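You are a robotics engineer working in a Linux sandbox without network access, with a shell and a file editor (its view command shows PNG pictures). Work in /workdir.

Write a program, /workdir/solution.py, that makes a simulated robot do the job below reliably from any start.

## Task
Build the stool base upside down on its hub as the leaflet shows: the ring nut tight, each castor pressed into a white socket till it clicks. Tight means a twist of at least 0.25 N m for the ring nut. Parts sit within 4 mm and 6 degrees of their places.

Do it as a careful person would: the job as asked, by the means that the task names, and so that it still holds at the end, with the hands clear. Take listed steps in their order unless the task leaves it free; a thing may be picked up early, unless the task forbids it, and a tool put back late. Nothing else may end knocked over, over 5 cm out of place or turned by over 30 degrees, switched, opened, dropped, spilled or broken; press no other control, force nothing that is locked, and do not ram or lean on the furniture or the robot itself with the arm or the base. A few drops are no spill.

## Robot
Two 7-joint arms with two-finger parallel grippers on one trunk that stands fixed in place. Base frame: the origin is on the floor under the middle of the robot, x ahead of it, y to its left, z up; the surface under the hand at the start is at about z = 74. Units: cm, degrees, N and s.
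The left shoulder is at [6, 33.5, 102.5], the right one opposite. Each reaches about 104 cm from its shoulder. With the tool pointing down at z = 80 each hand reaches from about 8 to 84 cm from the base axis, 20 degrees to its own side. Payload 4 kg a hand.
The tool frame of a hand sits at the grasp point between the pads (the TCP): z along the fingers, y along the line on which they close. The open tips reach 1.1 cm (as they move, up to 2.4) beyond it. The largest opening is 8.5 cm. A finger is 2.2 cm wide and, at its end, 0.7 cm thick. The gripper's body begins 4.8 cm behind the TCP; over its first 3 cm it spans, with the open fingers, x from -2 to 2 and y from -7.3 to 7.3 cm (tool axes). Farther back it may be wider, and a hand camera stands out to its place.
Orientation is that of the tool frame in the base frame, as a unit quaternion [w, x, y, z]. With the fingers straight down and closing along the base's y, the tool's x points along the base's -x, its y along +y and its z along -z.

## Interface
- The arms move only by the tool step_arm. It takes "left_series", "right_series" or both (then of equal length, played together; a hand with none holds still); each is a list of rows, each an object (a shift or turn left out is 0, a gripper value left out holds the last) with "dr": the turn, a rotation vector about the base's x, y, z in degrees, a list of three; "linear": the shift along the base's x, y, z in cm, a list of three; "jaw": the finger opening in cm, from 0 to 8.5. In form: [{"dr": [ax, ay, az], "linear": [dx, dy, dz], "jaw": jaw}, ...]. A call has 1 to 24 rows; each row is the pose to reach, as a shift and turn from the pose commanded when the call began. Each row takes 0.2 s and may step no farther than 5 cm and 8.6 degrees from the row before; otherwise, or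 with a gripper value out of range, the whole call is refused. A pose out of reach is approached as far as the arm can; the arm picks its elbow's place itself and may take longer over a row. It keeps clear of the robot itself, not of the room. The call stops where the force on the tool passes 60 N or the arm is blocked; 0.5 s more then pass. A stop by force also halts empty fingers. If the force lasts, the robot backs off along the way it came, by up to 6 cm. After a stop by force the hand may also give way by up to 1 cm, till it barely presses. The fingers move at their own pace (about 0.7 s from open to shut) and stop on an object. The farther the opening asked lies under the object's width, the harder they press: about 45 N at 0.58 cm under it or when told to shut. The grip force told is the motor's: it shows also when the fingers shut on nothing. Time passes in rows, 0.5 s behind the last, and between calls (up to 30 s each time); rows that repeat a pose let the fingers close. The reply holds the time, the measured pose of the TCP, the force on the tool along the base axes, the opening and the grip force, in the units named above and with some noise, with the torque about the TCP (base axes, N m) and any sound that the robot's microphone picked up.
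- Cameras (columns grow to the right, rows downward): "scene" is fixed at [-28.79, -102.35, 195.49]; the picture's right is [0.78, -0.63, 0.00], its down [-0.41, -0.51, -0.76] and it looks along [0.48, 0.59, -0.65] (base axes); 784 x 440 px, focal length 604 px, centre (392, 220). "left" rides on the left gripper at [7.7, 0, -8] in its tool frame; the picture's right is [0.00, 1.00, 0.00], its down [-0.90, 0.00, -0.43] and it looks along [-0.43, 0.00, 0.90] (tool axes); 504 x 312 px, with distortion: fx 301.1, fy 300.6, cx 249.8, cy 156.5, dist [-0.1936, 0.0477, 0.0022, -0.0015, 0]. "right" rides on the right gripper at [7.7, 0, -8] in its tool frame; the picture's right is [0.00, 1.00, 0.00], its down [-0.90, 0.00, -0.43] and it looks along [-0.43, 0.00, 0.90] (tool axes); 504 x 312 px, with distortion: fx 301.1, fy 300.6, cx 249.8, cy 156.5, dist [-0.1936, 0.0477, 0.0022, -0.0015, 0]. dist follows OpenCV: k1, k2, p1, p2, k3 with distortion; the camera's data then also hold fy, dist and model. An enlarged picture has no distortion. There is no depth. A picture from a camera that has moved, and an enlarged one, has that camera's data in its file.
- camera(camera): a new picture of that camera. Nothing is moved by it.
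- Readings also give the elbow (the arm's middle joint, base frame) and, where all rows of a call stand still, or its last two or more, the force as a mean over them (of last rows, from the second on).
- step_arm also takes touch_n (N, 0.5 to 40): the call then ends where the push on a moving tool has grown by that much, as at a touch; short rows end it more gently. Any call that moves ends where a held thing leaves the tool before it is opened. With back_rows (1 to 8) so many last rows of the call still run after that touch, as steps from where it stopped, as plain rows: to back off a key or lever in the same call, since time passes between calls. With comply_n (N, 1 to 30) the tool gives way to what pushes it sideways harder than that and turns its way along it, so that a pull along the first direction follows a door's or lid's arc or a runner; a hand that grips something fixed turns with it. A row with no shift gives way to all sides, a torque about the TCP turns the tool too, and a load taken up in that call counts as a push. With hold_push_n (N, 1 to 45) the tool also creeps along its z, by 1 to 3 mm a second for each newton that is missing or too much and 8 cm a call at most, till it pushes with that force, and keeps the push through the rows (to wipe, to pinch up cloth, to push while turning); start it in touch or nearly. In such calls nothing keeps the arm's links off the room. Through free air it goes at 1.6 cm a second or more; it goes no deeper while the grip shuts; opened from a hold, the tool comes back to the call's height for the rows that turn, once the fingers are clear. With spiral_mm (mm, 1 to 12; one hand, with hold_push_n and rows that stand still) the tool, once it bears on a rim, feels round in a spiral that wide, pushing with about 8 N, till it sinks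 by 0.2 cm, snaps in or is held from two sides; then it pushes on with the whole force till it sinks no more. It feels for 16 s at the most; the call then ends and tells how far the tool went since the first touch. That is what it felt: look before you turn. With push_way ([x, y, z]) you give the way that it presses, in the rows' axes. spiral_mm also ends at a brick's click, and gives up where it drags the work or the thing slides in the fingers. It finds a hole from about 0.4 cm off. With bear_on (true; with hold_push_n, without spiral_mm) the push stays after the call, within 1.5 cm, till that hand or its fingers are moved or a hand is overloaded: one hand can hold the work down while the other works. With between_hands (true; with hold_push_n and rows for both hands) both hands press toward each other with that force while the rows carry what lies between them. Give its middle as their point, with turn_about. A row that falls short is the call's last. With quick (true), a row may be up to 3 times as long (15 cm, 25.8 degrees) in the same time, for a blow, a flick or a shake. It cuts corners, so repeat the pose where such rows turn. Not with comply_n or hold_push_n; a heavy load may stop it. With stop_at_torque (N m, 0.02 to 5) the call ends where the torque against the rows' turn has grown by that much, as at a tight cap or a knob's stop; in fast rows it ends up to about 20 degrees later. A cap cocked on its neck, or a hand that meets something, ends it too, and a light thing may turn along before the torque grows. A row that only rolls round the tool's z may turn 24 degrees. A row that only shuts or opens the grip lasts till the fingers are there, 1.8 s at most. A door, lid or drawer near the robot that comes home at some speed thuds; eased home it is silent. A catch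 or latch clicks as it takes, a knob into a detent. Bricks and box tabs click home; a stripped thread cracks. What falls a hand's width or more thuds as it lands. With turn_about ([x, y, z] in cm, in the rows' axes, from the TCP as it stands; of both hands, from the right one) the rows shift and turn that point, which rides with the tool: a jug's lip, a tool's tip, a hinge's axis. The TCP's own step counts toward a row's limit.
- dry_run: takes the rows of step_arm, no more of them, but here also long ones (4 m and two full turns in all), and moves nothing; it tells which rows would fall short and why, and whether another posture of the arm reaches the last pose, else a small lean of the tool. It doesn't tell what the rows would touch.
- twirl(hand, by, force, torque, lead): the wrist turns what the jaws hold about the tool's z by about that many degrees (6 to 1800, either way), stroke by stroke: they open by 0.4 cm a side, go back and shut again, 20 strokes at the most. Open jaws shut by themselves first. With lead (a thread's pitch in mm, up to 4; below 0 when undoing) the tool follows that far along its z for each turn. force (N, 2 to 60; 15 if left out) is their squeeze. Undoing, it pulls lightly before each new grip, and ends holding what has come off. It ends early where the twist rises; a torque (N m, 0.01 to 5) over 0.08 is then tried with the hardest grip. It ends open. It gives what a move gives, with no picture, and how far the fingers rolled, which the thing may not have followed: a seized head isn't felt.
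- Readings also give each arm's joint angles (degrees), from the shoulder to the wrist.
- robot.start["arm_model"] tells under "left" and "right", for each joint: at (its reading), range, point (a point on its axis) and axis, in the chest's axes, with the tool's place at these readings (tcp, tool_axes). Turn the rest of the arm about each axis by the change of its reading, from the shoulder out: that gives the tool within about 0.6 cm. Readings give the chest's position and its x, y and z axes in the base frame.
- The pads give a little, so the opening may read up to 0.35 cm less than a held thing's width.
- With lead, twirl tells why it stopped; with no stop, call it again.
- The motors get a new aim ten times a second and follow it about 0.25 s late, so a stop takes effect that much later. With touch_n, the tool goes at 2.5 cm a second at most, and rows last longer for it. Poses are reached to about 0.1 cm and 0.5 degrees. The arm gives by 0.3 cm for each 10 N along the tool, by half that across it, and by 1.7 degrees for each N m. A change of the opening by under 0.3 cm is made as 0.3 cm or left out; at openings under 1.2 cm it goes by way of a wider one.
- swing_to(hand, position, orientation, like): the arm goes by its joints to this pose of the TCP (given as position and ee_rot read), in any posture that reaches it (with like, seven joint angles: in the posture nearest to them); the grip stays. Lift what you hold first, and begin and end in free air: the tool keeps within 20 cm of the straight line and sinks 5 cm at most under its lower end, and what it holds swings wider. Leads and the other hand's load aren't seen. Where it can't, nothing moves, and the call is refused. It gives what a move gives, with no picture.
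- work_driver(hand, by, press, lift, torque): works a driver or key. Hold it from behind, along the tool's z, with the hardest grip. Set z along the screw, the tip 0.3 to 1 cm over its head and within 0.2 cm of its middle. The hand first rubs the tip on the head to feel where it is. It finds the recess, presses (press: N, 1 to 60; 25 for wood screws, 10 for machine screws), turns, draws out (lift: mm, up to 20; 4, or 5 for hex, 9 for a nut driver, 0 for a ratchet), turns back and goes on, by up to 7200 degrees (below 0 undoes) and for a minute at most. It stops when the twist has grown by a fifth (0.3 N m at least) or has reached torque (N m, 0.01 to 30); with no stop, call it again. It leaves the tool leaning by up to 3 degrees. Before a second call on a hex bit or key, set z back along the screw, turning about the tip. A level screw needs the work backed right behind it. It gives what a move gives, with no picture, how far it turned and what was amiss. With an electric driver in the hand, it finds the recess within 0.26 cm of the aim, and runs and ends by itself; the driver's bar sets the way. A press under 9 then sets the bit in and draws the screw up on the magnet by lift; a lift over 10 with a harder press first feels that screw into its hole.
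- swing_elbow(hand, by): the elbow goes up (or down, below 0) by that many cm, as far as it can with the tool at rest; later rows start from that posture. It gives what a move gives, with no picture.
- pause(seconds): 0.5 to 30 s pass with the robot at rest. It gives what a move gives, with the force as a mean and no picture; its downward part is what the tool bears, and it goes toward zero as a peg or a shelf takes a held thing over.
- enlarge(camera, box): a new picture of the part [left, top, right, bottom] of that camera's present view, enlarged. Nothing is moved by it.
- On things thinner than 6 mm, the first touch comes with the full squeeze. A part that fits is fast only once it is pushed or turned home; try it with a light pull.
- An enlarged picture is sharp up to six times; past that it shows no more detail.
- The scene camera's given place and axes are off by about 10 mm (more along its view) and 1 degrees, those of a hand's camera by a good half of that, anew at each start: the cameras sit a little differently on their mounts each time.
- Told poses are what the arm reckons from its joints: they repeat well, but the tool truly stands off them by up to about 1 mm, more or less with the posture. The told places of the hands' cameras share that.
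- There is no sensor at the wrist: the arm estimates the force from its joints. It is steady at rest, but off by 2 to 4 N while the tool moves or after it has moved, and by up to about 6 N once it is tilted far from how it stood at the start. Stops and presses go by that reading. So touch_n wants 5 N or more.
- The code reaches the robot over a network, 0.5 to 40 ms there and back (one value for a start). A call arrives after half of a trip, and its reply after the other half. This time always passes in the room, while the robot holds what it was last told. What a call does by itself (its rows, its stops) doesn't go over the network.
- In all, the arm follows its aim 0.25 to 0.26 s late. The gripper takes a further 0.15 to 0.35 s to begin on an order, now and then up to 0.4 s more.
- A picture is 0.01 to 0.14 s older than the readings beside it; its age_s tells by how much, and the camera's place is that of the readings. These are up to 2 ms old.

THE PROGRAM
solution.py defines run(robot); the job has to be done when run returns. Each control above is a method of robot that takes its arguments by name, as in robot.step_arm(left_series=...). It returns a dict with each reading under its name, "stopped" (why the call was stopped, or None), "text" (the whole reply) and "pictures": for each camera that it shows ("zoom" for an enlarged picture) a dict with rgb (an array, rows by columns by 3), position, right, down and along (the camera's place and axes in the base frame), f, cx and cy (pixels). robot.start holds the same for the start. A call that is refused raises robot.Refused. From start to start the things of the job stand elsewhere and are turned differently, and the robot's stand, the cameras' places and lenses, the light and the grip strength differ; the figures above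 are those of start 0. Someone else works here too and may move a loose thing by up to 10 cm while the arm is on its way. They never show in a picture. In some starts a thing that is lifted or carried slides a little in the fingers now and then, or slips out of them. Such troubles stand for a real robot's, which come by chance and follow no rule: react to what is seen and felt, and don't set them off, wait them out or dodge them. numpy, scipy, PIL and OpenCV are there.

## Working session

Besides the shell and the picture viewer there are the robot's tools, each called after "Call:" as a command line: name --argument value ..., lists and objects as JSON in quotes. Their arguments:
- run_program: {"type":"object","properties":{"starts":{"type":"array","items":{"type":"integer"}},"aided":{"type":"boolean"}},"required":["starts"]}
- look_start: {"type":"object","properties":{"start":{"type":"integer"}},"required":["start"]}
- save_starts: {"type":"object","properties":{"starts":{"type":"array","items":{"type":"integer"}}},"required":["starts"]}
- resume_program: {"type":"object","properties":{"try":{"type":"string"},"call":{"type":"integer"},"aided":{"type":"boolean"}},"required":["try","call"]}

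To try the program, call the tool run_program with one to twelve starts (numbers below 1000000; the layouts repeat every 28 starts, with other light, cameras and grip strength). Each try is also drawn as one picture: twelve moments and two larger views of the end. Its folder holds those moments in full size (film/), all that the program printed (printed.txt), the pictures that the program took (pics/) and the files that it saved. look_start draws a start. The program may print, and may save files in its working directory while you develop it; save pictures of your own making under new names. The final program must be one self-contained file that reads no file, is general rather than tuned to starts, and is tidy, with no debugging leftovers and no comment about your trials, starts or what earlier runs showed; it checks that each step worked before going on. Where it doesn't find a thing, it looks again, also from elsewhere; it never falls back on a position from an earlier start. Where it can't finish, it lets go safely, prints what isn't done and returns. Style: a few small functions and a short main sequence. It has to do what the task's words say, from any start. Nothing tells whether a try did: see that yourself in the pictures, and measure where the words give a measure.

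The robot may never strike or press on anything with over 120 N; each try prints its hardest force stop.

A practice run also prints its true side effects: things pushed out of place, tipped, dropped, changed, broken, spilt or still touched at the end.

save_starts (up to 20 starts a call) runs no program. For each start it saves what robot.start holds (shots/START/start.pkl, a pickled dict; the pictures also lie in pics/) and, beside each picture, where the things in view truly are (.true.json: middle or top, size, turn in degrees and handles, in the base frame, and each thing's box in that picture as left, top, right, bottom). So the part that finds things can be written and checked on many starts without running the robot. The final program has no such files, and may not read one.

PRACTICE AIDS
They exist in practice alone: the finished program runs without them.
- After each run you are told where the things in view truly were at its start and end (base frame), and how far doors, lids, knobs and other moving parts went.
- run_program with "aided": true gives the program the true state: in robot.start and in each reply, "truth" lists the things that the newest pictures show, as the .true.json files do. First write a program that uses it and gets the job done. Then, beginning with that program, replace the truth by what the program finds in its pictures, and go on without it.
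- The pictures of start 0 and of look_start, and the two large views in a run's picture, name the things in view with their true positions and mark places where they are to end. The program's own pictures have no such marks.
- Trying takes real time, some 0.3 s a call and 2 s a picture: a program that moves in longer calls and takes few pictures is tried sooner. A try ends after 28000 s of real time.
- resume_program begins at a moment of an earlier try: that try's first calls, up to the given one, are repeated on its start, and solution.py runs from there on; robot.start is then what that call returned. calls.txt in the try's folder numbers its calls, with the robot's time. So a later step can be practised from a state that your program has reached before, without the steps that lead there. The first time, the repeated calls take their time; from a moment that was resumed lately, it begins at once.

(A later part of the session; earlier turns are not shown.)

View /workdir/runs/036_start23/film.png

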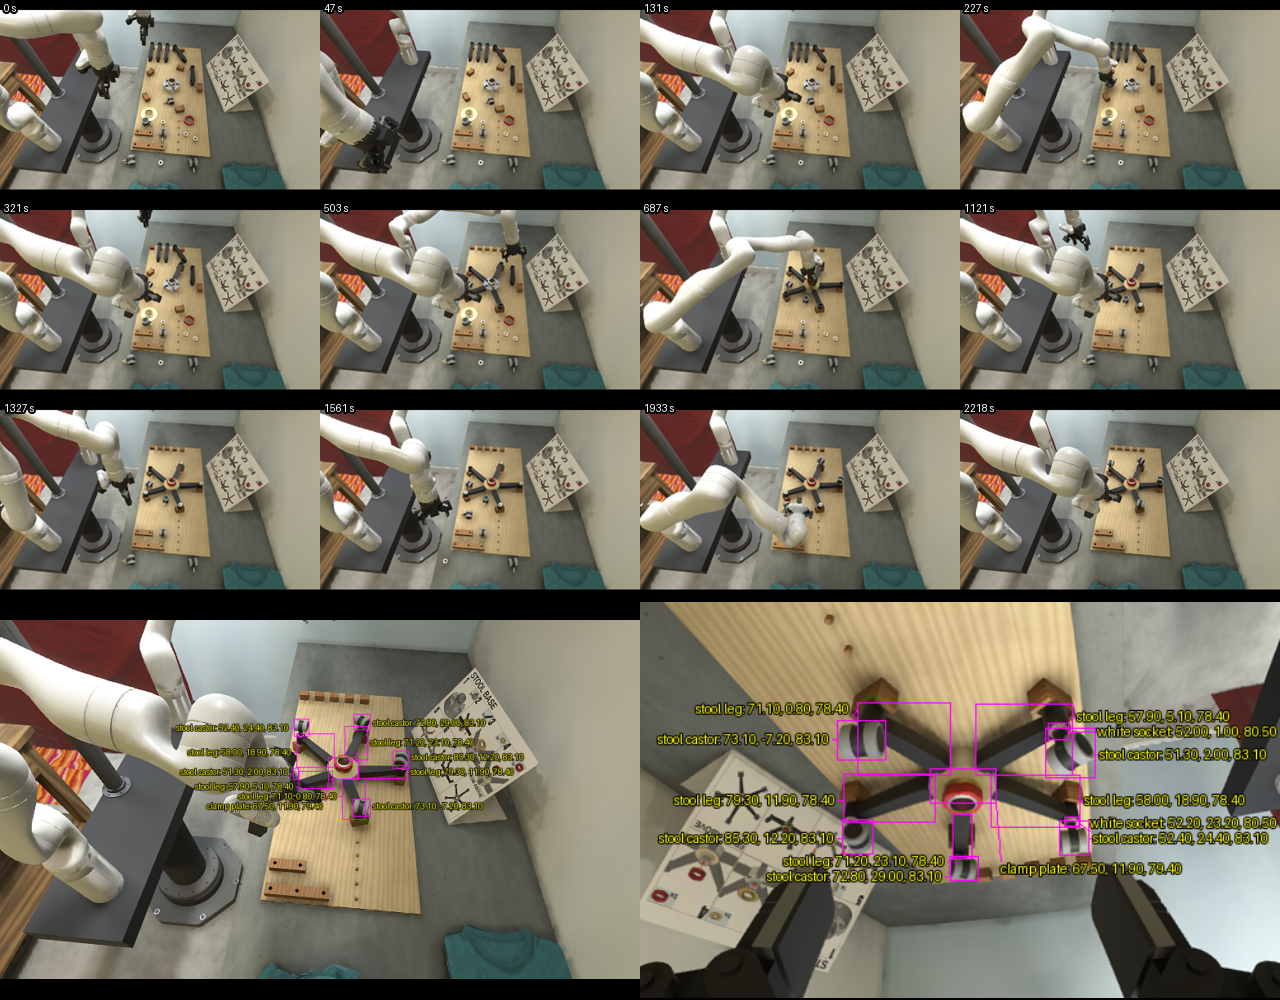

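```bash
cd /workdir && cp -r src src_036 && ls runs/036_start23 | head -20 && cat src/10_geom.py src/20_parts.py
```

```text
calls.txt
film
film.png
fits.pkl
log.txt
pics
printed.txt
solution.py
state0099.pkl
state0126.pkl
state0127.pkl
state0166.pkl
state0168.pkl
state0180.pkl
state0199.pkl
state0219.pkl
state0255.pkl
state0257.pkl
state0269.pkl
state0308.pkl
"""Builds the stool base upside down on its hub: five legs, the plate, the ring nut, five sockets and five castors.

Things are found by fitting the edges of their shapes to the pictures of the hands' cameras, which are first calibrated
on the hub. One hand works while the other watches. A part is looked at before it is gripped, as it hangs over its seat
and once it is in; after any trouble the hands are emptied, the place is looked at afresh and the step is tried again.

Units are cm, degrees and N; poses are 4x4 matrices in the base frame unless another is named.
"""
from collections import namedtuple
from contextlib import suppress
from copy import copy
from functools import cached_property, lru_cache
from heapq import heappop, heappush
from itertools import chain, islice, product

import cv2
import numpy as np
from scipy.optimize import least_squares
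from scipy.spatial import ConvexHull
from scipy.spatial.transform import Rotation

# ---------------------------------------------------------------- poses

X, Y, Z = np.eye(3)
norm, inv = np.linalg.norm, np.linalg.inv
random = np.random.default_rng(0)


def unit(v):
    return v / np.maximum(norm(v, axis=-1, keepdims=True), 1e-9)


def pose(shift=(0, 0, 0), turn=(0, 0, 0)):
    """A 4x4 pose (or a stack of them) from a shift and a rotation vector in degrees."""
    shift, turn = np.broadcast_arrays(np.array(shift, float), np.array(turn, float))
    T = np.zeros(shift.shape[:-1] + (4, 4))
    T[..., :3, :3] = Rotation.from_rotvec(np.radians(turn).reshape(-1, 3)).as_matrix().reshape(shift.shape + (3,))
    T[..., :3, 3], T[..., 3, 3] = shift, 1
    return T


def frame(origin, axes):
    return pose(origin, Rotation.from_matrix(np.transpose(axes)).as_rotvec(degrees=True))


def spin(axis, degrees):
    return pose(turn=np.multiply.outer(degrees, axis))


def put(T, points):
    """Points of the frame T in its parent frame."""
    points = np.asarray(points, float)
    return points @ np.swapaxes(T[..., :3, :3], -1, -2) + (T[..., None, :3, 3] if points.ndim > 1 else T[..., :3, 3])


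def turn_between(A, B):
    """The rotation vector, in degrees about the base axes, that turns pose A as pose B is turned."""
    return np.degrees(Rotation.from_matrix(B[:3, :3] @ A[:3, :3].T).as_rotvec())


def angle(u, v):
    return np.degrees(np.arccos(np.clip(np.sum(unit(u) * unit(v), -1), -1, 1)))


def raised(T, by):
    return pose(np.multiply.outer(by, Z)) @ T


def turned_about(T, point, turn):
    return pose(point) @ pose(turn=turn) @ pose(-np.asarray(point)) @ T


# ---------------------------------------------------------------- solids

SIGHTS = np.array([(np.sqrt(1 - z * z) * np.cos(2.39996 * k), np.sqrt(1 - z * z) * np.sin(2.39996 * k), z)
                   for k, z in enumerate(np.linspace(-0.995, 0.995, 160))])      # directions spread evenly all round


def flat_distance(*outlines, pad=3.0, cell=0.02):
    """The signed distance to a flat region, as a function of its two coordinates."""
    corners = np.vstack(outlines)
    low = corners.min(0) - pad
    size = ((corners.max(0) + pad - low) / cell).astype(int)
    inside = np.zeros(size[::-1], np.uint8)
    for outline in outlines:
        cv2.fillPoly(inside, [np.round((outline - low) / cell * 16).astype(np.int32)], 1, shift=4)
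    table = (cv2.distanceTransform(1 - inside, cv2.DIST_L2, 5) - cv2.distanceTransform(inside, cv2.DIST_L2, 5)) * cell

    def distance(u, v):
        i, j = (u - low[0]) / cell + 0.5, (v - low[1]) / cell + 0.5
        ci, cj = np.clip(i, 0, size[0] - 1), np.clip(j, 0, size[1] - 1)
        return table[cj.astype(int), ci.astype(int)] + np.maximum(abs(i - ci), abs(j - cj)) * cell
    return distance


def edge_rows(a, b, n1, n2, spacing=0.2):
    """Samples of the edges a-b: place, direction, the normals of both faces, and length."""
    a, b, n1, n2 = (v.reshape(-1, 3) for v in np.broadcast_arrays(a, b, n1, n2))
    length = norm(b - a, axis=1)
    count = np.ceil(length / spacing - 0.017).astype(int)
    i = np.repeat(np.arange(len(a)), count)
    part = (np.arange(len(i)) - np.repeat(np.cumsum(count) - count, count) + 0.5) / count[i]
    return np.c_[a[i] + (b - a)[i] * part[:, None], unit(b - a)[i], n1[i], n2[i], length[i] / count[i]]


def lathe(profile, sides=48):
    """A closed (radius, height) profile, anticlockwise, turned about z."""
    profile = np.array(profile, float)
    flat = flat_distance(profile, profile * [-1, 1])
    a = np.arange(sides) * 2 * np.pi / sides
    step = unit(np.roll(profile, -1, 0) - profile)

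    def ring(r, z, a):
        return np.stack(np.broadcast_arrays(r[:, None] * np.cos(a), r[:, None] * np.sin(a), z[:, None]), -1)
    V, N = ring(*profile.T, a), ring(step[:, 1], -step[:, 0], a + np.pi / sides)
    wall = (abs(step[:, 1]) > 0.05) & (profile[:, 0] + np.roll(profile[:, 0], -1) > 0)
    edges = np.vstack([edge_rows(V, np.roll(V, -1, 1), N, np.roll(N, 1, 0)),
                       edge_rows(V[wall], np.roll(V, -1, 0)[wall], N[wall], np.roll(N, 1, 1)[wall])])
    return lambda p: flat(np.hypot(p[..., 0], p[..., 1]), p[..., 2]), edges


def prism(outline, low, high, bore=0.0):
    """An anticlockwise outline drawn out along z, with a round bore if one is given."""
    outline = np.array(outline, float)
    flat = flat_distance(outline)
    A, B = (np.c_[outline, np.full(len(outline), z)] for z in (low, high))
    N = unit(np.cross(np.roll(A, -1, 0) - A, Z))
    edges = np.vstack([edge_rows(A, np.roll(A, -1, 0), N, -Z), edge_rows(B, np.roll(B, -1, 0), N, Z),
                       edge_rows(A, B, N, np.roll(N, 1, 0))])

    def distance(p):
        d = np.maximum(flat(p[..., 0], p[..., 1]), np.maximum(low - p[..., 2], p[..., 2] - high))
        return np.maximum(d, bore - np.hypot(p[..., 0], p[..., 1])) if bore else d
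    return distance, edges


def hull(corners):
    corners = np.array(corners, float)
    h = ConvexHull(corners)
    face, k = np.nonzero(h.neighbors > np.arange(len(h.neighbors))[:, None])
    n1, n2 = h.equations[face, :3], h.equations[h.neighbors[face, k], :3]
    bent = angle(n1, n2) > 2
    a, b = corners[h.simplices[face, (k + 1) % 3]], corners[h.simplices[face, (k + 2) % 3]]
    planes = np.unique(h.equations.round(4), axis=0)
    return lambda p: (p @ planes[:, :3].T + planes[:, 3]).max(-1), edge_rows(a[bent], b[bent], n1[bent], n2[bent])


def box(xs, ys, zs):
    return hull([(x, y, z) for x in xs for y in ys for z in zs])


def placed(solid, T):
    distance, e = solid
    back, R = inv(T), T[:3, :3].T
    return lambda p: distance(put(back, p)), np.c_[put(T, e[:, :3]), e[:, 3:6] @ R, e[:, 6:9] @ R, e[:, 9:12] @ R, e[:, 12]]


class Shape:
    """A union of solids, with samples of its edges and faces."""

    def __init__(self, *solids, grain=0.35, middle=None):
        self.solids, self.grain = [distance for distance, _ in solids], grain
        edges = np.vstack([edges for _, edges in solids])
        at, n1, n2 = edges[:, :3], edges[:, 6:9], edges[:, 9:12]
        bare = [self.distance(at + 0.08 * a - 0.05 * unit(b - a * np.sum(a * b, 1)[:, None])) > 0.01
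                for a, b in ((n1, n2), (n2, n1))]
        self.edges = edges[bare[0] & bare[1]]
        self.sharp = angle(self.edges[:, 6:9], self.edges[:, 9:12]) > 25
        self.low, self.high = edges[:, :3].min(0), edges[:, :3].max(0)
        self.middle = (self.low + self.high) / 2 if middle is None else middle
        self.radius = norm(edges[:, :3] - self.middle, axis=1).max()

    def distance(self, points):
        return np.min([distance(points) for distance in self.solids], axis=0)

    @cached_property
    def corners(self):
        """The outermost points in many directions."""
        return self.edges[np.unique((self.edges[:, :3] @ SIGHTS[::3].T).argmax(0)), :3]

    @cached_property
    def skin(self):
        """Points all over the surface."""
        count = int(np.clip(np.prod(self.high - self.low + 1) / self.grain ** 3 * 3, 6000, 60000))
        p = random.uniform(self.low - 0.5, self.high + 0.5, (count, 3))
        for _ in range(3):
            normal = unit(np.stack([self.distance(p + d) - self.distance(p - d) for d in 0.06 * np.eye(3)], 1))
            p = p - normal * self.distance(p)[:, None]
        p = np.vstack([self.corners, p[abs(self.distance(p)) < 0.03]])
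        return p[np.unique(np.round(p / self.grain), axis=0, return_index=True)[1]]

    def hides(self, points, eye, margin=-0.06):
        """Which of the points this shape hides from the eye (all in its own frame)."""
        way = unit(eye - points)
        with np.errstate(divide="ignore", invalid="ignore"):
            t = np.stack([(self.low - points) / way, (self.high - points) / way])
        near, far = np.maximum(t.min(0).max(1), 0.15), t.max(0).min(1)
        hidden = near < far
        steps = near[hidden, None] + (far - near)[hidden, None] * np.linspace(0, 1, 24) ** 1.3
        hidden[hidden] = self.distance(points[hidden, None] + way[hidden, None] * steps[..., None]).min(1) < margin
        return hidden

    def outline(self, eye, spacing):
        """Indices of evenly spaced samples of the edges and contours that the eye sees."""
        e = self.edges
        sight = unit(eye - e[:, :3])
        a, b = np.sum(sight * e[:, 6:9], 1), np.sum(sight * e[:, 9:12], 1)
        i = np.flatnonzero((a * b < 0) | (self.sharp & (a > 0) & (b > 0)))
        run = np.cumsum(e[i, 12] * norm(np.cross(e[i, 3:6], sight[i]), axis=1)) // spacing
        i = i[np.diff(run, prepend=-1) > 0]
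        return i[~self.hides(e[i, :3], eye)]


# ---------------------------------------------------------------- the kit, its jig and the gripper

BOARD, TABLE = -4.1, -5.0       # heights in the hub's frame, which sits in the middle of its slotted face
TENON, BOSS = 3.04, np.array([16.0, 0, 2.43])   # radius of a seated leg's tip; the mouth of its bore, in its frame
SURFACE = 74.0                  # about how high the table is
PLAY = 1.3                      # how much wider than a part the fingers open
NUT_LOOSE, NUT_HOME = 2.73, 2.0                 # heights of the ring nut's middle: on the thread's start, and on the plate
WHEEL = np.array([1.29, 0, 2.7])                # a castor's axle, from the underside of its stem's collar


def disc(radius, low, high, bore=0.0):
    return lathe([(bore, low), (radius, low), (radius, high), (bore, high)])


def hub_shape():
    arc = np.radians(np.linspace(6.7, 65.3, 11))
    slot = [(4.06, -0.61), (4.06, -1.07), (3.02, -1.07), (3.02, 1.07), (4.06, 1.07), (4.06, 0.61)]
    fifth = np.pad(np.vstack([slot, 5.2 * np.c_[np.cos(arc), np.sin(arc)]]), ((0, 0), (0, 1)))
    distance, edges = prism(put(spin(Z, 72 * np.arange(5)), fifth).reshape(-1, 3)[:, :2], BOARD, 0)
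    return Shape((distance, edges[edges[:, 2] > -3.2]),
                 lathe([(1.86, -0.2), (2.29, -0.2), (2.29, 2.86), (2.05, 3.1), (1.86, 3.1)]))


def leg_shape():
    def section(x, half, top, low):
        rim = ((half, top), (half, (top + 2 * low) / 3), (0.68 * half, low + 0.1), (0, low))
        return [(x, side * y, z) for side in (-1, 1) for y, z in rim]
    head = [(x, side * y, z) for side in (-1, 1) for x, y, z in
            ((0, 1.03, 0), (1, 1.03, 0), (0, 1.03, -3.1), (1, 1.03, -3.1), (0.1, 0.9, -3.36), (0.9, 0.9, -3.36))]
    knee = section(4.85, 1.5, 0.255, -3.22)
    boss = lathe([(0, -3.18), (1.3, -3.18), (1.545, -2.88), (1.545, 0), (0.93, 0), (0.83, -0.1), (0.83, -2.2), (0, -2.2)])
    return Shape(hull(head), box((0.9, 2.35), (-0.58, 0.58), (-3.36, 0)), hull(section(2.25, 1.5, 0, -3.36) + knee),
                 hull(knee + section(15.1, 1.08, 2.24, -0.54)), placed(boss, pose(BOSS)), grain=0.6)


def nut_shape():
    a = np.radians(np.arange(0, 360, 5))
    r = 3.0 + 0.12 * np.cos(6 * a) - 0.03 * np.cos(12 * a)
    return Shape(prism(np.c_[r * np.cos(a), r * np.sin(a)], -0.9, 0.9, 2.34), disc(2.6, -0.9, 0.9, 2.34), grain=0.5)


def castor_solids():
    """The wheels, and the neck and stem."""
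    axle = pose(WHEEL, (90, 0, 0))
    tyre = lathe([(1.55, 0.71), (2.0, 0.71), (2.0, 1.93), (1.83, 2.1), (1.55, 2.1)])
    stem = lathe([(0, -1.9), (0.37, -1.9), (0.52, -1.6), (0.52, 0), (0.9, 0), (0.9, 0.32), (0, 0.32)])
    return ([placed(tyre, axle), placed(tyre, axle @ spin(X, 180)), placed(disc(1.56, -2.13, 2.13), axle), placed(disc(1.8, -0.8, 0.8), axle)],
            [disc(0.71, 0.3, 2.9), stem])


def plate_shape():
    return Shape(lathe([(2.33, 0), (5, 0), (5, 0.25), (2.83, 0.25), (2.83, 1.12), (2.33, 1.12)], 64), grain=0.6)


def socket_shape():
    return Shape(lathe([(0.54, -1.99), (0.69, -1.99), (0.8, -1.82), (0.8, 0), (1.15, 0), (1.15, 0.41), (0.7, 0.41), (0.54, 0.25)]), grain=0.3)


WHEELS, STEM = (Shape(*solids) for solids in castor_solids())
HUB, SEATS = hub_shape(), spin(Z, 72 * np.arange(5)) @ pose(TENON * X)
RAIL_HOLES = np.array([(x, y, BOARD) for y, xs in ((-42.5, (-17.2, -10, -2.8)), (-35.2, (-17.2, -10))) for x in xs])


def jig():
    """The table and the fixed things on it, as (shape, pose in the hub's frame)."""
    ground = Shape(box((-19.5, 22.2), (-44.7, 45), (-2, 0)), box((-25, 45), (-100, 80), (-5, TABLE - BOARD)))
    cradle = Shape(box((-1.6, 1.6), (-2.6, 2.6), (0, 3.25)), box((-1.6, 1.6), (1.9, 2.6), (0, 3.95)),
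                   box((-1.6, 1.6), (-2.6, -1.9), (0, 3.95)))
    block, peg = Shape(box((-1.8, 1.8), (-1.5, 1.5), (0, 2.7))), Shape(disc(0.42, 0, 1))
    bush = Shape(prism([(-1.3, -1.5), (1.3, -1.5), (1.3, 1.5), (-1.3, 1.5)], 0, 2.1, 0.7))
    bar, post = Shape(box((1.2, 6), (-1.5, 1.5), (0, 2.1))), Shape(disc(1.8, -1, 2.8))
    return [(ground, pose(BOARD * Z)), (post, pose()),
            *((bush, T) for T in pose(RAIL_HOLES)), *((bar, T) for T in pose(RAIL_HOLES[[0, 1, 3]])),
            *((cradle, spin(Z, 72 * k) @ pose((19, 0, BOARD))) for k in range(5)),
            *((block, pose((6.1 * k - 17.25, 40, BOARD))) for k in range(5)),
            *((peg, pose((5.7, 4.3 * k - 42.7, BOARD))) for k in range(5))]


def surroundings():
    """Where the leaflet's stand and the laundry are beyond the board, in the hub's frame: the hands keep out of there."""
    leaflet = hull([(x, y, z) for y in (-34, 38) for x, z in ((23.2, TABLE), (45, TABLE), (31, 23), (45, 23))])
    laundry = hull([(x, y, z) for x in (-22, 22) for y, z in ((-60.5, TABLE), (-61, TABLE + 2), (-66, 5), (-100, 5), (-100, TABLE))])
    return [(Shape(leaflet), pose()), (Shape(laundry), pose()), (Shape(box((26, 45), (-100, -47), (TABLE, 3))), pose())]


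JIG, SURROUNDINGS = jig(), surroundings()


def tip_reach(gap):
    """How far the finger tips stand beyond the TCP at this opening."""
    return np.sqrt(5.7 ** 2 - (gap / 2 - 0.5) ** 2) - 3.25


def finger_corners(gap):
    """The corners of the convex pieces of both fingers, in the tool's frame."""
    y, tip = gap / 2, tip_reach(gap)
    elbow_y, elbow_z = 6.3 + 0.12 * gap, -6.6 - 0.25 * gap
    pad = [(x * w, y + d, tip - z) for x in (-1, 1) for d in (0, 0.66) for w, z in ((0.75, 0), (1, 0.11), (1.1, 0.36), (1.1, 3.75))]
    back = [(x, y + d, tip + z) for x in (-0.75, 0.75) for d, z in ((0.6, -0.65), (1.15, -0.65), (1.3, -1.1), (1.3, -4), (0.6, -4))]
    knuckle = [(x, y + d, tip + z) for x in (-1.5, 1.5) for d, z in ((0.1, -3.9), (1.5, -3.9), (3.1, -4.7), (3.1, -5.6), (0.1, -5.6))]
    links = [(x, *yz) for x in (-1.95, 1.95) for yz in
             ((y + 0.1, tip - 5.6), (y + 3.1, tip - 5.3), (elbow_y, elbow_z), (elbow_y - 1, elbow_z - 0.8), (0.5, -8))]
    return [np.array(piece) * (1, side, 1) for side in (-1, 1) for piece in (pad, back, knuckle, links)]


@lru_cache(None)
def fingers(gap):
    return Shape(*map(hull, finger_corners(gap)), grain=0.55)


def hand_points(gap):
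    """Points all over the gripper, its camera and the wrist, in the tool's frame."""
    points = fingers(round(gap, 1)).skin
    return np.vstack([points[(points[:, 2] > -3.5) | (np.arange(len(points)) % 3 == 0)], WRIST.skin])


WRIST = Shape(box((-1.5, 1.5), (-4.2, 4.2), (-10.5, -4.8)), disc(3.8, -20, -10.4), disc(4.8, -35.5, -20),
              box((-5.5, -3.1), (-1.7, 1.7), (-12, -8.4)), box((3.7, 7.8), (-4.6, 4.6), (-16.5, -14)),
              hull([(x, y, z) for y in (-1.7, 1.7) for x, z in ((6.4, -9.6), (8.9, -8.5), (9.9, -10.7), (7.7, -11.8), (3.7, -12.4))]),
              grain=1.5)
ELBOW_ROOM = Shape(box((-10, 15), (-13, 13), (-45, 7)))     # what one hand leaves free round the other
```

```bash
cd /workdir/dev && cat lg.sh; bash lg.sh 036_start51 125 165 220; echo ......; bash lg.sh 036_start51 270 330 220
```

```text
# lg.sh run from to : condensed log
awk -v a=$2 -v b=$3 '{n=substr($1,2)+0} n>=a && n<=b' /workdir/runs/$1*/log.txt | sed -e "s/'linear': //; s/'dr': //; s/stopped in row/ROW/; s/: the force on the tool changed.*got/ touch/; s/ [0-9]*\] / /; s/step_ //; s/  */ /g" | cut -c1-${4:-230}
[126 238s track in_fingers castor [124, 126] sup 0.71 moved [-0.08 0.07 -0.05] [0.8 1.6 0.3]
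[126 238s track aligned wheels [124] sup 0.79 moved [0.04 0.03 0.1 ] [-0. -0. -0.]
[126 238s track aligned wheels [126] sup 0.74 moved [ 0. -0.02 -0.02] [-0. -0. -0.]
[126 238s stem [0. 0. 0.]
[127 244s l 14 {[0.12, -0.12, -4.08], [-0.54, -1.43, -0.26]} {'touch_n': 10} -> [52.72 11.92 77.8 ] g 4.2 F [ 0.9 -1.6 3.1] q 
[128 245s l 1 {'jaw': 5.5} -> [52.71 11.93 77.7 ] g 5.49 F [ 1.4 -1.8 1.7] q 
[129 246s l 2 {[0.0, 0.0, 6.5], [0.0, 0.0, 0.0]} -> [52.68 11.83 84.27] g 5.49 F [ 1.1 -2.3 -1.5] q 
[129 246s aside castor True [52.46 11.97 76.86]
[129 246s FETCH leg
[130 250s l 3 {[0.0, 0.0, 8.73], [0.0, 0.0, 0.0]} -> [52.72 11.83 93. ] g 5.49 F [ 0.4 -2.5 0.1] q 
[131 256s l swing 0 -> [50.16 39.72 93.02] g 5.49 F [ 0.8 -2.6 0.1] q [-11 25 -2 97 0 57 98] 
[132 258s l 3 {[0.01, -0.01, -8.03], [0.22, 0.21, -0.08]} -> [50.2 39.76 84.96] g 5.49 F [ 0.4 -2.4 0.6] q 
[133 259s l 1 {'jaw': 8.5} -> [50.17 39.69 84.97] g 8.47 F [ 0.3 -2.1 0.6] q 
[140 261s track inspect leg [138] sup 0.28 moved [-0.25 -0.07 -0.12] [ 1.8 -2.1 -0.3]
[141 263s l 3 {[0.0, 0.0, 8.04], [0.0, 0.0, 0.0]} -> [50.2 39.69 93.1 ] g 8.47 F [-0.7 -0.6 -0.7] q 
[142 274s l swing 0 -> [ 40.85 50.08 100.35] g 8.47 F [ 0. -2.6 0. ] q [ -27 12 3 102 -5 64 -118] 
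[148 288s l swing 0 -> [ 44.77 35.38 100.36] g 8.47 F [ 0.2 -2.4 0.5] q [ -4 12 -4 101 5 64 118] 
[154 295s l swing 0 -> [ 49.07 44.68 102.5 ] g 8.47 F [ 0. -1.7 1.5] q [-19 8 1 106 -10 47 26] 
[159 296s track inspect leg [147, 153, 159] sup 0.81 moved [-0.01 0.08 -0.06] [0.5 0.3 0.1]
[159 296s track inspect leg [147, 153, 159] sup 0.89 moved [ 0.02 0.08 -0.05] [0. 0.3 0.2]
[159 296s spot plate 0s [(array([ 55.08, -10.19, 75.48]), 0)]
[159 296s spot ring nut 0s [(array([ 79.03, -12.71, 75.86]), 0)]
[159 296s spot leg 1s [(array([56.25, 44.77, 77.77]), 0), (array([62.35, 44.81, 77.76]), 0), (array([72.3 , 44.67, 77.76]), 0), (array([81.67, 23.29, 76.99]), 12), (array([52.45, 39.95, 76.84]), 11)]
[159 296s spot castor 0s [(array([ 64.44, -22.48, 76.87]), 97), (array([ 53.97, -16.86, 77.14]), 90), (array([ 80.53, -36.69, 76.08]), 96), (array([ 49.81, -38.49, 76.11]), 98), (array([52.46, 11.97, 76.86]), 94)]
[159 296s spot socket 1s [(array([ 64.51, -38.45, 75.37]), 0), (array([ 76.76, -22.06, 76.2 ]), 0), (array([ 81.94, -24.35, 76.18]), 0), (array([ 63.85, -15.89, 76.22]), 0)]
[160 311s l swing 0 -> [62.35 39.82 92.93] g 8.47 F [ 0.2 -2.3 -0.3] q [-7 41 -1 68 1 71 96] 
[161 312s l 3 {[0.04, 0.01, -8.05], [-0.15, -0.01, -0.03]} -> [62.46 39.88 85.03] g 8.47 F [ 0.2 -2.6 -0.4] q 
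......
[275 412s track inspect leg [270] sup 0.86 moved [ 0.02 0.05 -0.03] [ 1. -1.5 0.7]
[276 414s l 1 {'jaw': 5.0} -> [81.33 21.11 85.33] g 5.04 F [-0.1 -0.4 0.4] q 
[277 414s l 1 {[-0.0, 0.05, -3.07], [0.92, -1.64, 0.69]} -> [81.27 21.18 82.25] g 5.04 F [-0.3 -2. 0.8] q 
[278 416s l 7 {[0.06, -0.02, -3.49], [-0.05, -0.04, 0.4]} {'touch_n': 12} -> [81.33 21.16 78.78] g 5.04 F [-0.7 -1.7 1.8] q 
[279 418s l 1 {'jaw': 0.0} -> [81.34 21.14 78.86] g 3.25 F [-1. -1.7 3.1] q 
[280 419s l 3 {[-0.01, 0.02, 1.9], [-0.06, 0.16, -0.11]} -> [81.38 21.16 80.68] g 3.25 F [-0.8 -2.1 -1.2] q 
[281 421s l 5 {[-0.05, -0.0, 4.58], [-0.06, 0.0, -0.1]} -> [81.25 21.15 85.25] g 3.25 F [ 0.8 -2. -0.6] q 
[282 422s l 3 {[0.0, 0.0, 7.75], [0.0, 0.0, 0.0]} -> [81.24 21.09 92.82] g 3.25 F [-0.9 -3.2 -1.4] q 
[282 422s REFUSED [ 6. 57. 1. 38. -10. 67. -94.] [ 26. 45. 0. 60. -0. 75. 118.] True
[283 428s l swing 0 -> [71.13 12. 92.66] g 3.25 F [ 0.2 -2.2 -0.9] q [16 51 0 49 -5 71 11] 
[284 434s l swing 0 -> [59.86 6.48 92.97] g 3.25 F [ 1.3 -1.2 0. ] q [ 25 45 -2 60 2 75 117] 
[285 435s l 2 {[0.03, 0.02, -6.26], [-0.11, -0.04, -0.1]} -> [59.92 6.52 86.78] g 3.25 F [ 0.5 -2.3 0.5] q 
[295 438s track aligned hub [290] sup 0.71 moved [-0.01 -0.07 -0.01] [ 0. 0. -0.]
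[295 438s track aligned hub [295] sup 0.87 moved [ 0.01 0.03 -0.02] [ 0. -0. 0.]
[295 438s track in_fingers leg [290, 295] sup 0.41 moved [-0.01 0.29 -0.56] [-0.7 -1.1 -0.6]
[295 438s track in_fingers leg [290, 295] sup 0.25 moved [-0.35 -0.02 0.2 ] [-1.3 -0.8 2.8]
[295 438s track in_fingers leg [290, 295] sup 0.22 moved [-0.03 0.1 -0.9 ] [-3. 1.5 0.7]
[295 438s track in_fingers leg [290, 295] sup 0.44 moved [ 0.43 0.6 -0.14] [-7.8 8.5 -0.9]
[295 438s track in_fingers leg [290, 295] sup 0.43 moved [ 0.53 0.69 -0.71] [-0.2 -0.9 -0.8]
[295 438s track in_fingers leg [290, 295] sup 0.30 moved [ 0.23 0.36 -0.66] [ 3.4 -5.8 0. ]
[295 438s track in_fingers leg [290, 295] sup 0.18 moved [-0.18 -0.2 -0.6 ] [-0.1 -0. 0.3]
[295 438s track in_fingers leg [290, 295] sup 0.15 moved [-0.38 -0.21 0.17] [-0.9 -0.4 -0.3]
[295 438s TROUBLE fit_leg: the leg can't be made out in the fingers
[297 445s l 14 {[0.0, 0.0, 6.5], [0.0, 0.0, 0.0]} {'touch_n': 20} -> [59.93 6.54 93.28] g 3.25 F [-0.6 -1.9 -2.7] q 
[298 458s l swing 0 -> [72.21 40.97 92.98] g 3.25 F [ 0.1 -2.8 -1.4] q [ -10 48 1 54 -8 69 -137] 
[299 460s l 3 {[0.0, -0.03, -10.33], [-0.14, -0.15, 0.02]} -> [72.17 40.92 82.82] g 3.25 F [ 0.3 -1.6 -1.1] q 
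[309 463s track in_fingers leg [304, 309] sup 0.35 moved [ 0.02 0.03 -0.03] [-1.5 1.4 -0.5]
[309 463s track in_fingers leg [304, 309] sup 0.16 moved [ 0.29 -0.11 0.09] [-0.4 2.4 2.8]
[309 463s track in_fingers leg [304, 309] sup 0.22 moved [ 0.59 -0.32 -0.87] [3.9 5.6 1. ]
[309 463s track in_fingers leg [304, 309] sup 0.30 moved [0.14 0.13 0.06] [ 4.2 7.5 -0.7]
[309 463s track in_fingers leg [304, 309] sup 0.36 moved [ 0.04 -0. -0.01] [-1.3 1.9 -0.6]
[309 463s track in_fingers leg [304, 309] sup 0.31 moved [ 0.01 0.04 -0.56] [-6.8 -9.1 -0.5]
[309 463s track in_fingers leg [304, 309] sup 0.12 moved [ 0.3 -0.25 0. ] [-2.6 -4.8 -0. ]
[309 463s track in_fingers leg [304, 309] sup 0.11 moved [-0.19 0.27 -0.67] [-1.4 -1.8 0.1]
[310 468s l 15 {[0.04, 0.02, -4.24], [-0.05, 0.19, 0.04]} {'touch_n': 10} -> [72.35 40.96 79.02] g 3.18 F [-1.2 -2.3 7.2] q 
[311 471s l 1 {'jaw': 4.48} -> [72.34 40.97 78.88] g 4.48 F [ 0. -1.6 1.7] q 
[312 472s l 2 {[0.0, 0.0, 6.5], [0.0, 0.0, 0.0]} -> [72.22 40.93 84.99] g 4.48 F [-0.7 -2.5 -0.4] q 
[313 473s l 3 {[0.0, 0.0, 8.01], [0.0, 0.0, 0.0]} -> [72.27 40.94 92.94] g 4.48 F [-0.5 -3.4 -0.4] q 
[314 476s l swing 0 -> [ 50.63 11.86 100.42] g 4.48 F [ 0.4 -1.4 0.2] q [ 50 26 39 85 -19 70 -159] 
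[315 478s l 1 {'jaw': 8.5} -> [ 50.63 11.85 100.42] g 8.47 F [ 0.5 -1.3 0.2] q 
[321 492s l swing 0 -> [ 56.8 1.22 101.82] g 8.47 F [ 0.3 -1.9 0.5] q [28 43 -1 48 -5 89 91] 
[327 501s l swing 0 -> [ 58.79 6.53 102.52] g 8.47 F [ 0.1 -0.8 1. ] q [ 32 27 0 78 12 58 -37] 
```

```bash
cd /workdir && cat src/35_kinds.py src/50_hand.py
```

```text
# ---------------------------------------------------------------- the kinds of parts

def resting(shape, tilts, yaw_step):
    """A shape in each tilt at every yaw, with its middle over the origin and its lowest point on it."""
    turns = (spin(Z, np.arange(0, 360, yaw_step))[:, None] @ np.array(tilts)).reshape(-1, 4, 4)
    shifts = -put(turns, shape.middle)
    shifts[:, 2] = -put(turns, shape.edges[::3, :3])[..., 2].min(1)
    return pose(shifts) @ turns


Grip = namedtuple("Grip", "pose held width opening cost firm")    # the tool in the part's frame, before and after it shuts


def grips(at, width, bite, headings, leans, cost=0.0, per_lean=0.0, firm=True, turn=np.eye(4), skew=0):
    """Grips across a point of a part, with the finger tips a bite beyond it; only firm ones do for fitting it.

    A grip with a skew about x rolls the part square as it shuts."""
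    for heading, lean in product(headings, leans):
        T = turn @ tool_pose((0, 0, 0), heading, lean) @ pose((bite - tip_reach(width)) * Z)
        yield Grip(pose(at, skew * X) @ T, pose(at) @ T, width, width + PLAY + 0.04 * abs(skew), cost + per_lean * abs(lean), firm)


def leg_grips():
    for x, z, width, cost in ((3.8, -0.9, 3.0, 0), (6.3, -0.5, 2.9, 0.5), (9.5, 0.1, 2.65, 2)):
        for heading in (0, 180):
            yield from grips((x, 0, z), width, 1.3, [heading], LEANS, cost + heading / 360, 0.02)
        for skew in (-28, -20, -10, 10, 20, 28):
            yield from grips((x, 0, z + 0.2), width, 1.1, [0, 180], LEANS, cost + 1 + abs(skew) / 4, 0.02, skew=skew)
        for skew, bite in ((0, 0.2), (-12, 0), (12, 0), (-22, -0.3), (22, -0.3)):
            yield from grips((x, 0, z), width, bite, [0, 180], LEANS, cost + abs(skew) / 3, 0.02, False, spin(X, 180), skew)
    yield from grips(BOSS - 1.2 * Z, 3.1, 0.9, range(0, 360, 15), LEANS, 9, 0.02, False)
    for (x, z, width, slope), roll in product(((3.6, -1.6, 3.4, 4), (9.5, -0.4, 3.1, 13), (12, 0.15, 2.95, 13)), (-90, 90)):
        for skew, bite in ((0, 0.7), (-10, 0.7), (10, 0.7), (-18, 0.55), (18, 0.55), (-26, 0.4), (26, 0.4)):
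            yield from grips((x, 0, z), width, bite, [0, 180], LEANS, abs(skew) / 3, 0.02, False, spin(Y, -slope) @ spin(X, roll), skew)


def castor_grips():
    all_round = range(-180, 180, 8)
    yield from grips(WHEEL, 4.3, 1.3, [0, 180], all_round)
    yield from grips(WHEEL, 4.3, 0.6, [0, 180], all_round, 1.5)
    yield from grips(WHEEL, 4.3, -0.5, [0, 180], all_round[::2], 3, firm=False)
    yield from grips(WHEEL, 4.0, 1.6, [90, 270], range(-120, 121, 15), 3)
    for side, roll in product((-1, 1), range(0, 180, 15)):
        yield from grips(WHEEL + 1.7 * side * Y, 4.0, 0.6, [90, 270], all_round[::3], 5, 0, False, spin(Y, roll))


def socket_grips():
    yield from grips((0, 0, 0.2), 2.3, 0.55, ROUND, LEANS, 0, 0.02)
    yield from grips((0, 0, 0.2), 2.3, 0.3, ROUND, [-50, -35, 35, 50], 2.5)
    yield from grips((0, 0, 0.2), 2.3, 0.4, ROUND, [side * lean for side in (-1, 1) for lean in range(65, 126, 15)], 3, firm=False)
    yield from grips((0, 0, -1.2), 1.6, 0.15, ROUND, [-135, -122, -110, 110, 122, 135], 4, firm=False)
    yield from grips((0, 0, -0.8), 2.4, 0.3, [0, 180], range(-60, 61, 15), 4, firm=False, turn=spin(X, -90))


class Kind:
    """A kind of part: its colour against the board's, how it may lie, be put down and be gripped, and where it belongs."""

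    def __init__(self, name, count, shape, tolerance, colour, rests, stands, grips, seats, base=None, rise=1.6, tilt=3, least=0.55, drop=0):
        self.name, self.count, self.shape, self.tolerance = name, count, shape, tolerance
        self.seats, self.base = seats, base         # its poses in the frame of the hub, or of a part of another kind
        self.colour, self.rise, self.trust = colour, rise, (0.3, 0.3, 0.12, tilt, tilt, 5)
        self.least = least                          # the share of its outline that has to be seen for a find
        self.grips = [grip for grip in grips if shape.distance(put(grip.pose, hand_points(grip.opening))).min() > 0.05]
        rests = [resting(shape, *rest) for rest in rests]
        self.turns, self.rests = np.vstack(rests), np.repeat(range(len(rests)), [len(rest) for rest in rests])
        self.stands = np.vstack([raised(resting(shape, [tilt], 30), drop) for tilt, _ in stands])
        self.stand_costs = np.repeat([cost for _, cost in stands], 12)


def dark(light, warmth, redness):
    return (light < -0.4) & (warmth < -0.15) & (redness > -0.45)


def white(light, warmth, redness):
    return (light > -0.05) & (warmth < -0.17)


def bright(light, warmth, redness):
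    return light > -0.5


def red(light, warmth, redness):
    return redness > 0.45


ROUND, LEANS = range(0, 360, 20), range(-45, 46, 15)
LEG = Kind("leg", 5, leg_shape(), 0.5, dark, seats=SEATS,
           rests=[(spin(Y, [0, 9, 16]), 9), (spin(X, [90, -90]), 9), ([spin(X, 180) @ spin(Y, 8)], 9)],
           stands=[(spin(Y, 11), 0)],
           grips=leg_grips())
PLATE = Kind("plate", 1, plate_shape(), 0.35, bright, seats=[pose()],
             rests=[(spin(X, [0]), 360), (spin(X, [15]), 60), (spin(X, [170]), 60)],
             stands=[(pose(), 0)],
             grips=[*grips((0, 0, 0.75), 5.66, 0.35, ROUND, [0]), *grips((0, 0, 0.9), 5.66, 0.25, ROUND, [-15, 15], 2)])
NUT = Kind("ring nut", 1, nut_shape(), 0.3, red, seats=[pose(NUT_HOME * Z)],
           rests=[(spin(Z, [0, 15, 30, 45]), 360), (spin(X, [20, 45, 90]), 30)],
           stands=[(pose(), 0)],
           grips=[*grips((0, 0, 0.15), 6.25, 0.55, range(0, 360, 30), [-25, -12, 0, 12, 25], 0, 0.1),
                  *grips((0, 0, 0), 6.25, 0.5, range(0, 360, 30), [-55, 55], 4, firm=False)])
SOCKET = Kind("socket", 5, socket_shape(), 0.17, white, seats=[pose(BOSS)], base=LEG, tilt=1.5, least=0.5, drop=0.3,
              rests=[(spin(X, [0]), 360), (spin(X, [180]), 360), (spin(X, [79]), 20)],
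              stands=[(pose(), 0), *((spin(X, 79) @ spin(Z, roll), 6) for roll in range(0, 360, 40))],
              grips=socket_grips())
CASTOR = Kind("castor", 5, Shape(*sum(castor_solids(), []), grain=0.5, middle=WHEEL), 0.3, dark,
              seats=[pose(0.41 * Z)], base=SOCKET, rise=2.8, least=0.5,
              rests=[(spin(Y, [-95, 0, 180]), 20), (spin(X, [90, 60, 30, -30]) @ spin(Y, -95), 30)],
              stands=[(spin(Y, -95), 0), (spin(Y, 62), 1), (spin(X, 90), 3), (spin(X, -90), 3), (spin(Y, -130), 5), (spin(Y, 100), 5)],
              grips=castor_grips())
KINDS = (PLATE, NUT, LEG, CASTOR, SOCKET)


# ---------------------------------------------------------------- hands

class Trouble(Exception):
    """A step didn't work out."""


TRAVEL_HEIGHT, HOVER = SURFACE + 19, 6.5
CLUTTER = SURFACE + 8.5         # how high things may reach whose place isn't known


class Hand:
    def __init__(self, robot, name):
        self.robot, self.name, self.side = robot, name, 1 if name == "left" else -1
        self.shoulder = SHOULDER * (1, self.side, 1)
        self.post = tool_pose((38, 48 * self.side, 112), 0, 10)     # where it waits and watches
        self.mount, self.drift = pose(), pose()                     # the camera's error, and what is left of that at the post
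        self.held, self.clicked = None, False
        self.read(robot.start)

    def read(self, reply):
        w, *turn = reply[self.name + "_ee_rot"]
        self.pose = pose(reply[self.name + "_position"], Rotation.from_quat([*turn, w]).as_rotvec(degrees=True))
        self.gap, self.joints = reply[self.name + "_finger_gap"], np.array(reply[self.name + "_joint angles"])
        self.force = np.array(reply[self.name + "_force"])
        self.clicked |= any(line.startswith("heard") and "snap" in line for line in reply["text"].splitlines())
        return reply

    def call(self, control, **arguments):
        try:
            return self.read(getattr(self.robot, control)(**arguments))
        except self.robot.Refused as why:
            raise Trouble(str(why)) from None

    def step(self, rows, **options):
        return self.call("step_arm", **{self.name + "_series": rows}, **options)

    def jaw(self, opening):
        if abs(opening - self.gap) > 0.15:
            self.step([{"jaw": float(min(opening, 8.5))}])

    def move(self, T, pace=3.5, **options):
        """Go straight to a pose, at so many cm a row; tells why the move was stopped, if it was."""
        for _ in range(6):
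            shift, turn = T[:3, 3] - self.pose[:3, 3], turn_between(self.pose, T)
            count = int(max(norm(shift) / pace, norm(turn) / 7)) + 1
            rows = [{"linear": (shift * k / count).tolist(), "dr": (turn * k / count).tolist()} for k in range(1, min(count, 24) + 1)]
            stopped = self.step(rows, **options)["stopped"]
            if stopped or count <= 24:
                return stopped

    def reach(self, T, within=0.5, **options):
        """Go straight to a pose and make sure of being there."""
        for tries in range(4):
            off = norm(T[:3, 3] - self.pose[:3, 3]) + norm(turn_between(self.pose, T)) / 10
            if off < max(within, (0, 0.16, 0.25, 0.5)[tries]):
                return
            if stopped := self.move(T, **options):
                raise Trouble(f"the {self.name} hand was stopped: {stopped}")
        raise Trouble(f"the {self.name} hand fell short")

    def above(self, T, height=TRAVEL_HEIGHT):
        """Poses over the given ones at the height for swings, drawn in as far as the arm needs."""
        T = raised(T, np.maximum(height - T[..., 2, 3], 0))
        wrist = put(T, -HAND * Z) - self.shoulder
        spare = np.sqrt(np.maximum((UPPER + FORE - 3) ** 2 - wrist[..., 2:] ** 2, 0)) - norm(wrist[..., :2], axis=-1, keepdims=True)
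        return pose(unit(wrist * (1, 1, 0)) * np.clip(spare, -15, 0)) @ T

    def posture(self, T, sink=0.0, height=TRAVEL_HEIGHT):
        """For poses that the tool comes down to, and sinks under: the joint angles above them, and the slack on the way."""
        (q, slack), *lower = (postures(self.side, P) for P in (self.above(T, height), T, raised(T, -sink)))
        for lower_q, lower_slack in lower:
            slack = np.where(abs(lower_q - q).max(-1) < 70, np.minimum(slack, lower_slack), -99)
        chosen = np.arange(len(T)), (np.minimum(slack, 15) - (0, 2, 2, 5, 5)).argmax(1)
        return q[chosen], slack[chosen]

    def effort(self, T):
        """How awkward it is to work at these poses; infinite where it can't be done."""
        lean, slack = angle(T[..., :3, 2], -Z), np.zeros(T.shape[:-2])
        near = (lean < 62) & (norm(put(T, -HAND * Z) - self.shoulder, axis=-1) < UPPER + FORE - 1)
        if near.any():
            slack[near] = self.posture(raised(T[near], HOVER), HOVER)[1]
        return np.where(slack > 5, np.maximum(20 - slack, 0) / 6 + (lean / 45) ** 3, np.inf)

    def points(self):
        """Points all over the hand and what it holds, in the tool's frame."""
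        load = [put(self.held.in_hand, self.held.shape.skin)] if self.held else []
        return np.vstack([hand_points(self.gap), *load])

    def sweep(self, T, grip):
        """Points that the hand passes as it comes down to a pose and shuts in a grip."""
        way = np.array([T, raised(T, HOVER), (raised(T, HOVER) + self.above(T)) / 2, self.above(T)])
        return np.vstack([put(T, hand_points(grip.width)), *put(way, hand_points(grip.opening))])

    def pose_at(self, joints):
        start = self.robot.start
        return frame(start["chest position"], start["chest axes"]) @ forward(start["arm_model"][self.name], joints)

    def swing(self, T, joints, splits=4):
        """Go to a pose by the joints, in shorter legs if the robot won't do it in one."""
        x, y, z, w = Rotation.from_matrix(T[:3, :3]).as_quat()
        try:
            reply = self.call("swing_to", hand=self.name, position=T[:3, 3].tolist(), orientation=[w, x, y, z], like=joints.tolist())
        except Trouble:
            if not splits:
                raise
            halfway = (self.joints + joints) / 2
            self.swing(self.pose_at(halfway[None])[0], halfway, splits - 1)
            return self.swing(T, joints, splits - 1)
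        if reply["stopped"]:
            raise Trouble(f"the {self.name} arm's swing was stopped: {reply['stopped']}")

    def route(self, joints, lift, things):
        """The room on a swing to these joint angles, with the arm drawn up halfway by so many degrees, and its angles there."""
        halfway = (self.joints + joints) / 2 - lift * np.eye(7)[1]
        path = self.pose_at(np.vstack([np.linspace(self.joints, halfway, 9), np.linspace(halfway, joints, 9)])[1:-1])
        points = put(path, self.points())
        return min(clearance(points, things, 2.5).min(), points[..., 2].min() - CLUTTER) - lift / 50, lift, halfway

    def travel(self, T, things, sink=0.0):
        """Rise, swing over as high as the things ask for, and come down to a pose."""
        for height in (TRAVEL_HEIGHT, TRAVEL_HEIGHT + 7):
            self.reach(self.above(self.pose, height), 1.5)
            joints = self.posture(T[None], sink, height)[0][0]
            room, lift, halfway = max(self.route(joints, lift, things) for lift in (0, 12, 25, 40))
            if room > 1:
                break
        if lift:
            self.swing(self.pose_at(halfway[None])[0], halfway)
        self.swing(self.above(T, height), joints)
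        self.reach(T)

    def viewpoint(self, point, distance, heading, slant, things):
        """A pose from which the camera sees a point, as nearly as may be toward a heading and at a slant from the vertical."""
        aside, steeper = (a.ravel() for a in np.meshgrid(np.arange(-180, 180, 10), np.arange(-20, 21, 5)))
        T = tool_pose((0, 0, 0), heading + aside, slant + steeper - LENS_TILT)
        T = pose(point - put(T @ LENS, distance * Z)) @ T
        cost = 0.3 * abs(aside) + abs(steeper) + np.where(self.posture(T)[1] > 6, 0, np.inf)
        for i in np.argsort(cost)[:np.isfinite(cost).sum()]:
            if clearance(put(T[i], self.points()), things).min() > 2.5:
                return T[i]
        raise Trouble(f"the {self.name} camera can't get a view")

    def look(self, point=None, radius=0.0):
        """The camera's whole view, or the ball round a point, as sharp as it can be had."""
        lens = self.robot.start["pictures"][self.name]
        size = np.array(lens["rgb"].shape[1::-1], float)
        centre = half = size / 2
        self.call("pause", seconds=0.5)
        if self.held and self.gap < 1:
            raise Trouble(f"the {self.held.kind.name} has slipped out")
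        if point is not None:
            seen = put(inv(self.pose @ LENS @ self.mount), point)
            ray = np.clip(seen[:2] / max(seen[2], 1), -1, 1)
            pixel = ray * lens["f"] * (1 + np.polyval([lens["dist"][1], lens["dist"][0], 0], ray @ ray)) + (lens["cx"], lens["cy"])
            half = half * np.clip(radius * lens["f"] / norm(seen) / half[1], 1 / 6, 1)
            centre = np.clip(pixel, half, size - half)
        spans = [(-1, 0.05), (-0.05, 1)] if half[0] > size[0] / 8 else [(-1, 1)]
        boxes = [np.round(centre + half * np.transpose([across, down])).ravel().tolist() for down in spans for across in spans]
        return View(self, [self.robot.enlarge(camera=self.name, box=box)["pictures"]["zoom"] for box in boxes])
```

```bash
cd /workdir/dev && bash lg.sh 036_start51 255 276 220; python3 vw.py 036_start51 ../v/a.png 270 290 295 304 2>&1 | tail -3
```

```text
[262 394s track aligned hub [257] sup 0.88 moved [0.08 0.08 0.01] [-0.1 0. 0. ]
[262 394s track aligned hub [262] sup 0.87 moved [ 0.01 0.02 -0.01] [-0. -0. 0.]
[262 394s track inspect leg [257, 262] sup 0.84 moved [ 0.12 -0.1 -0.08] [-0.5 -0.1 -0. ]
[262 394s FETCH leg
[263 401s l 3 {[0.0, 0.0, 7.28], [0.0, 0.0, 0.0]} -> [59.75 17.62 93.07] g 8.5 F [-0.1 -3.5 -0.7] q 
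[264 408s l swing 0 -> [81.35 21.16 93. ] g 8.5 F [-0.7 -1.9 0.3] q [ 5 59 -1 35 -10 70 -94] 
[265 409s l 3 {[-0.02, -0.02, -7.67], [-0.05, 0.23, -0.08]} -> [81.3 21.13 85.26] g 8.5 F [-0.1 -0.5 -0.2] q 
[275 412s track inspect leg [270] sup 0.86 moved [ 0.02 0.05 -0.03] [ 1. -1.5 0.7]
[276 414s l 1 {'jaw': 5.0} -> [81.33 21.11 85.33] g 5.04 F [-0.1 -0.4 0.4] q 
```

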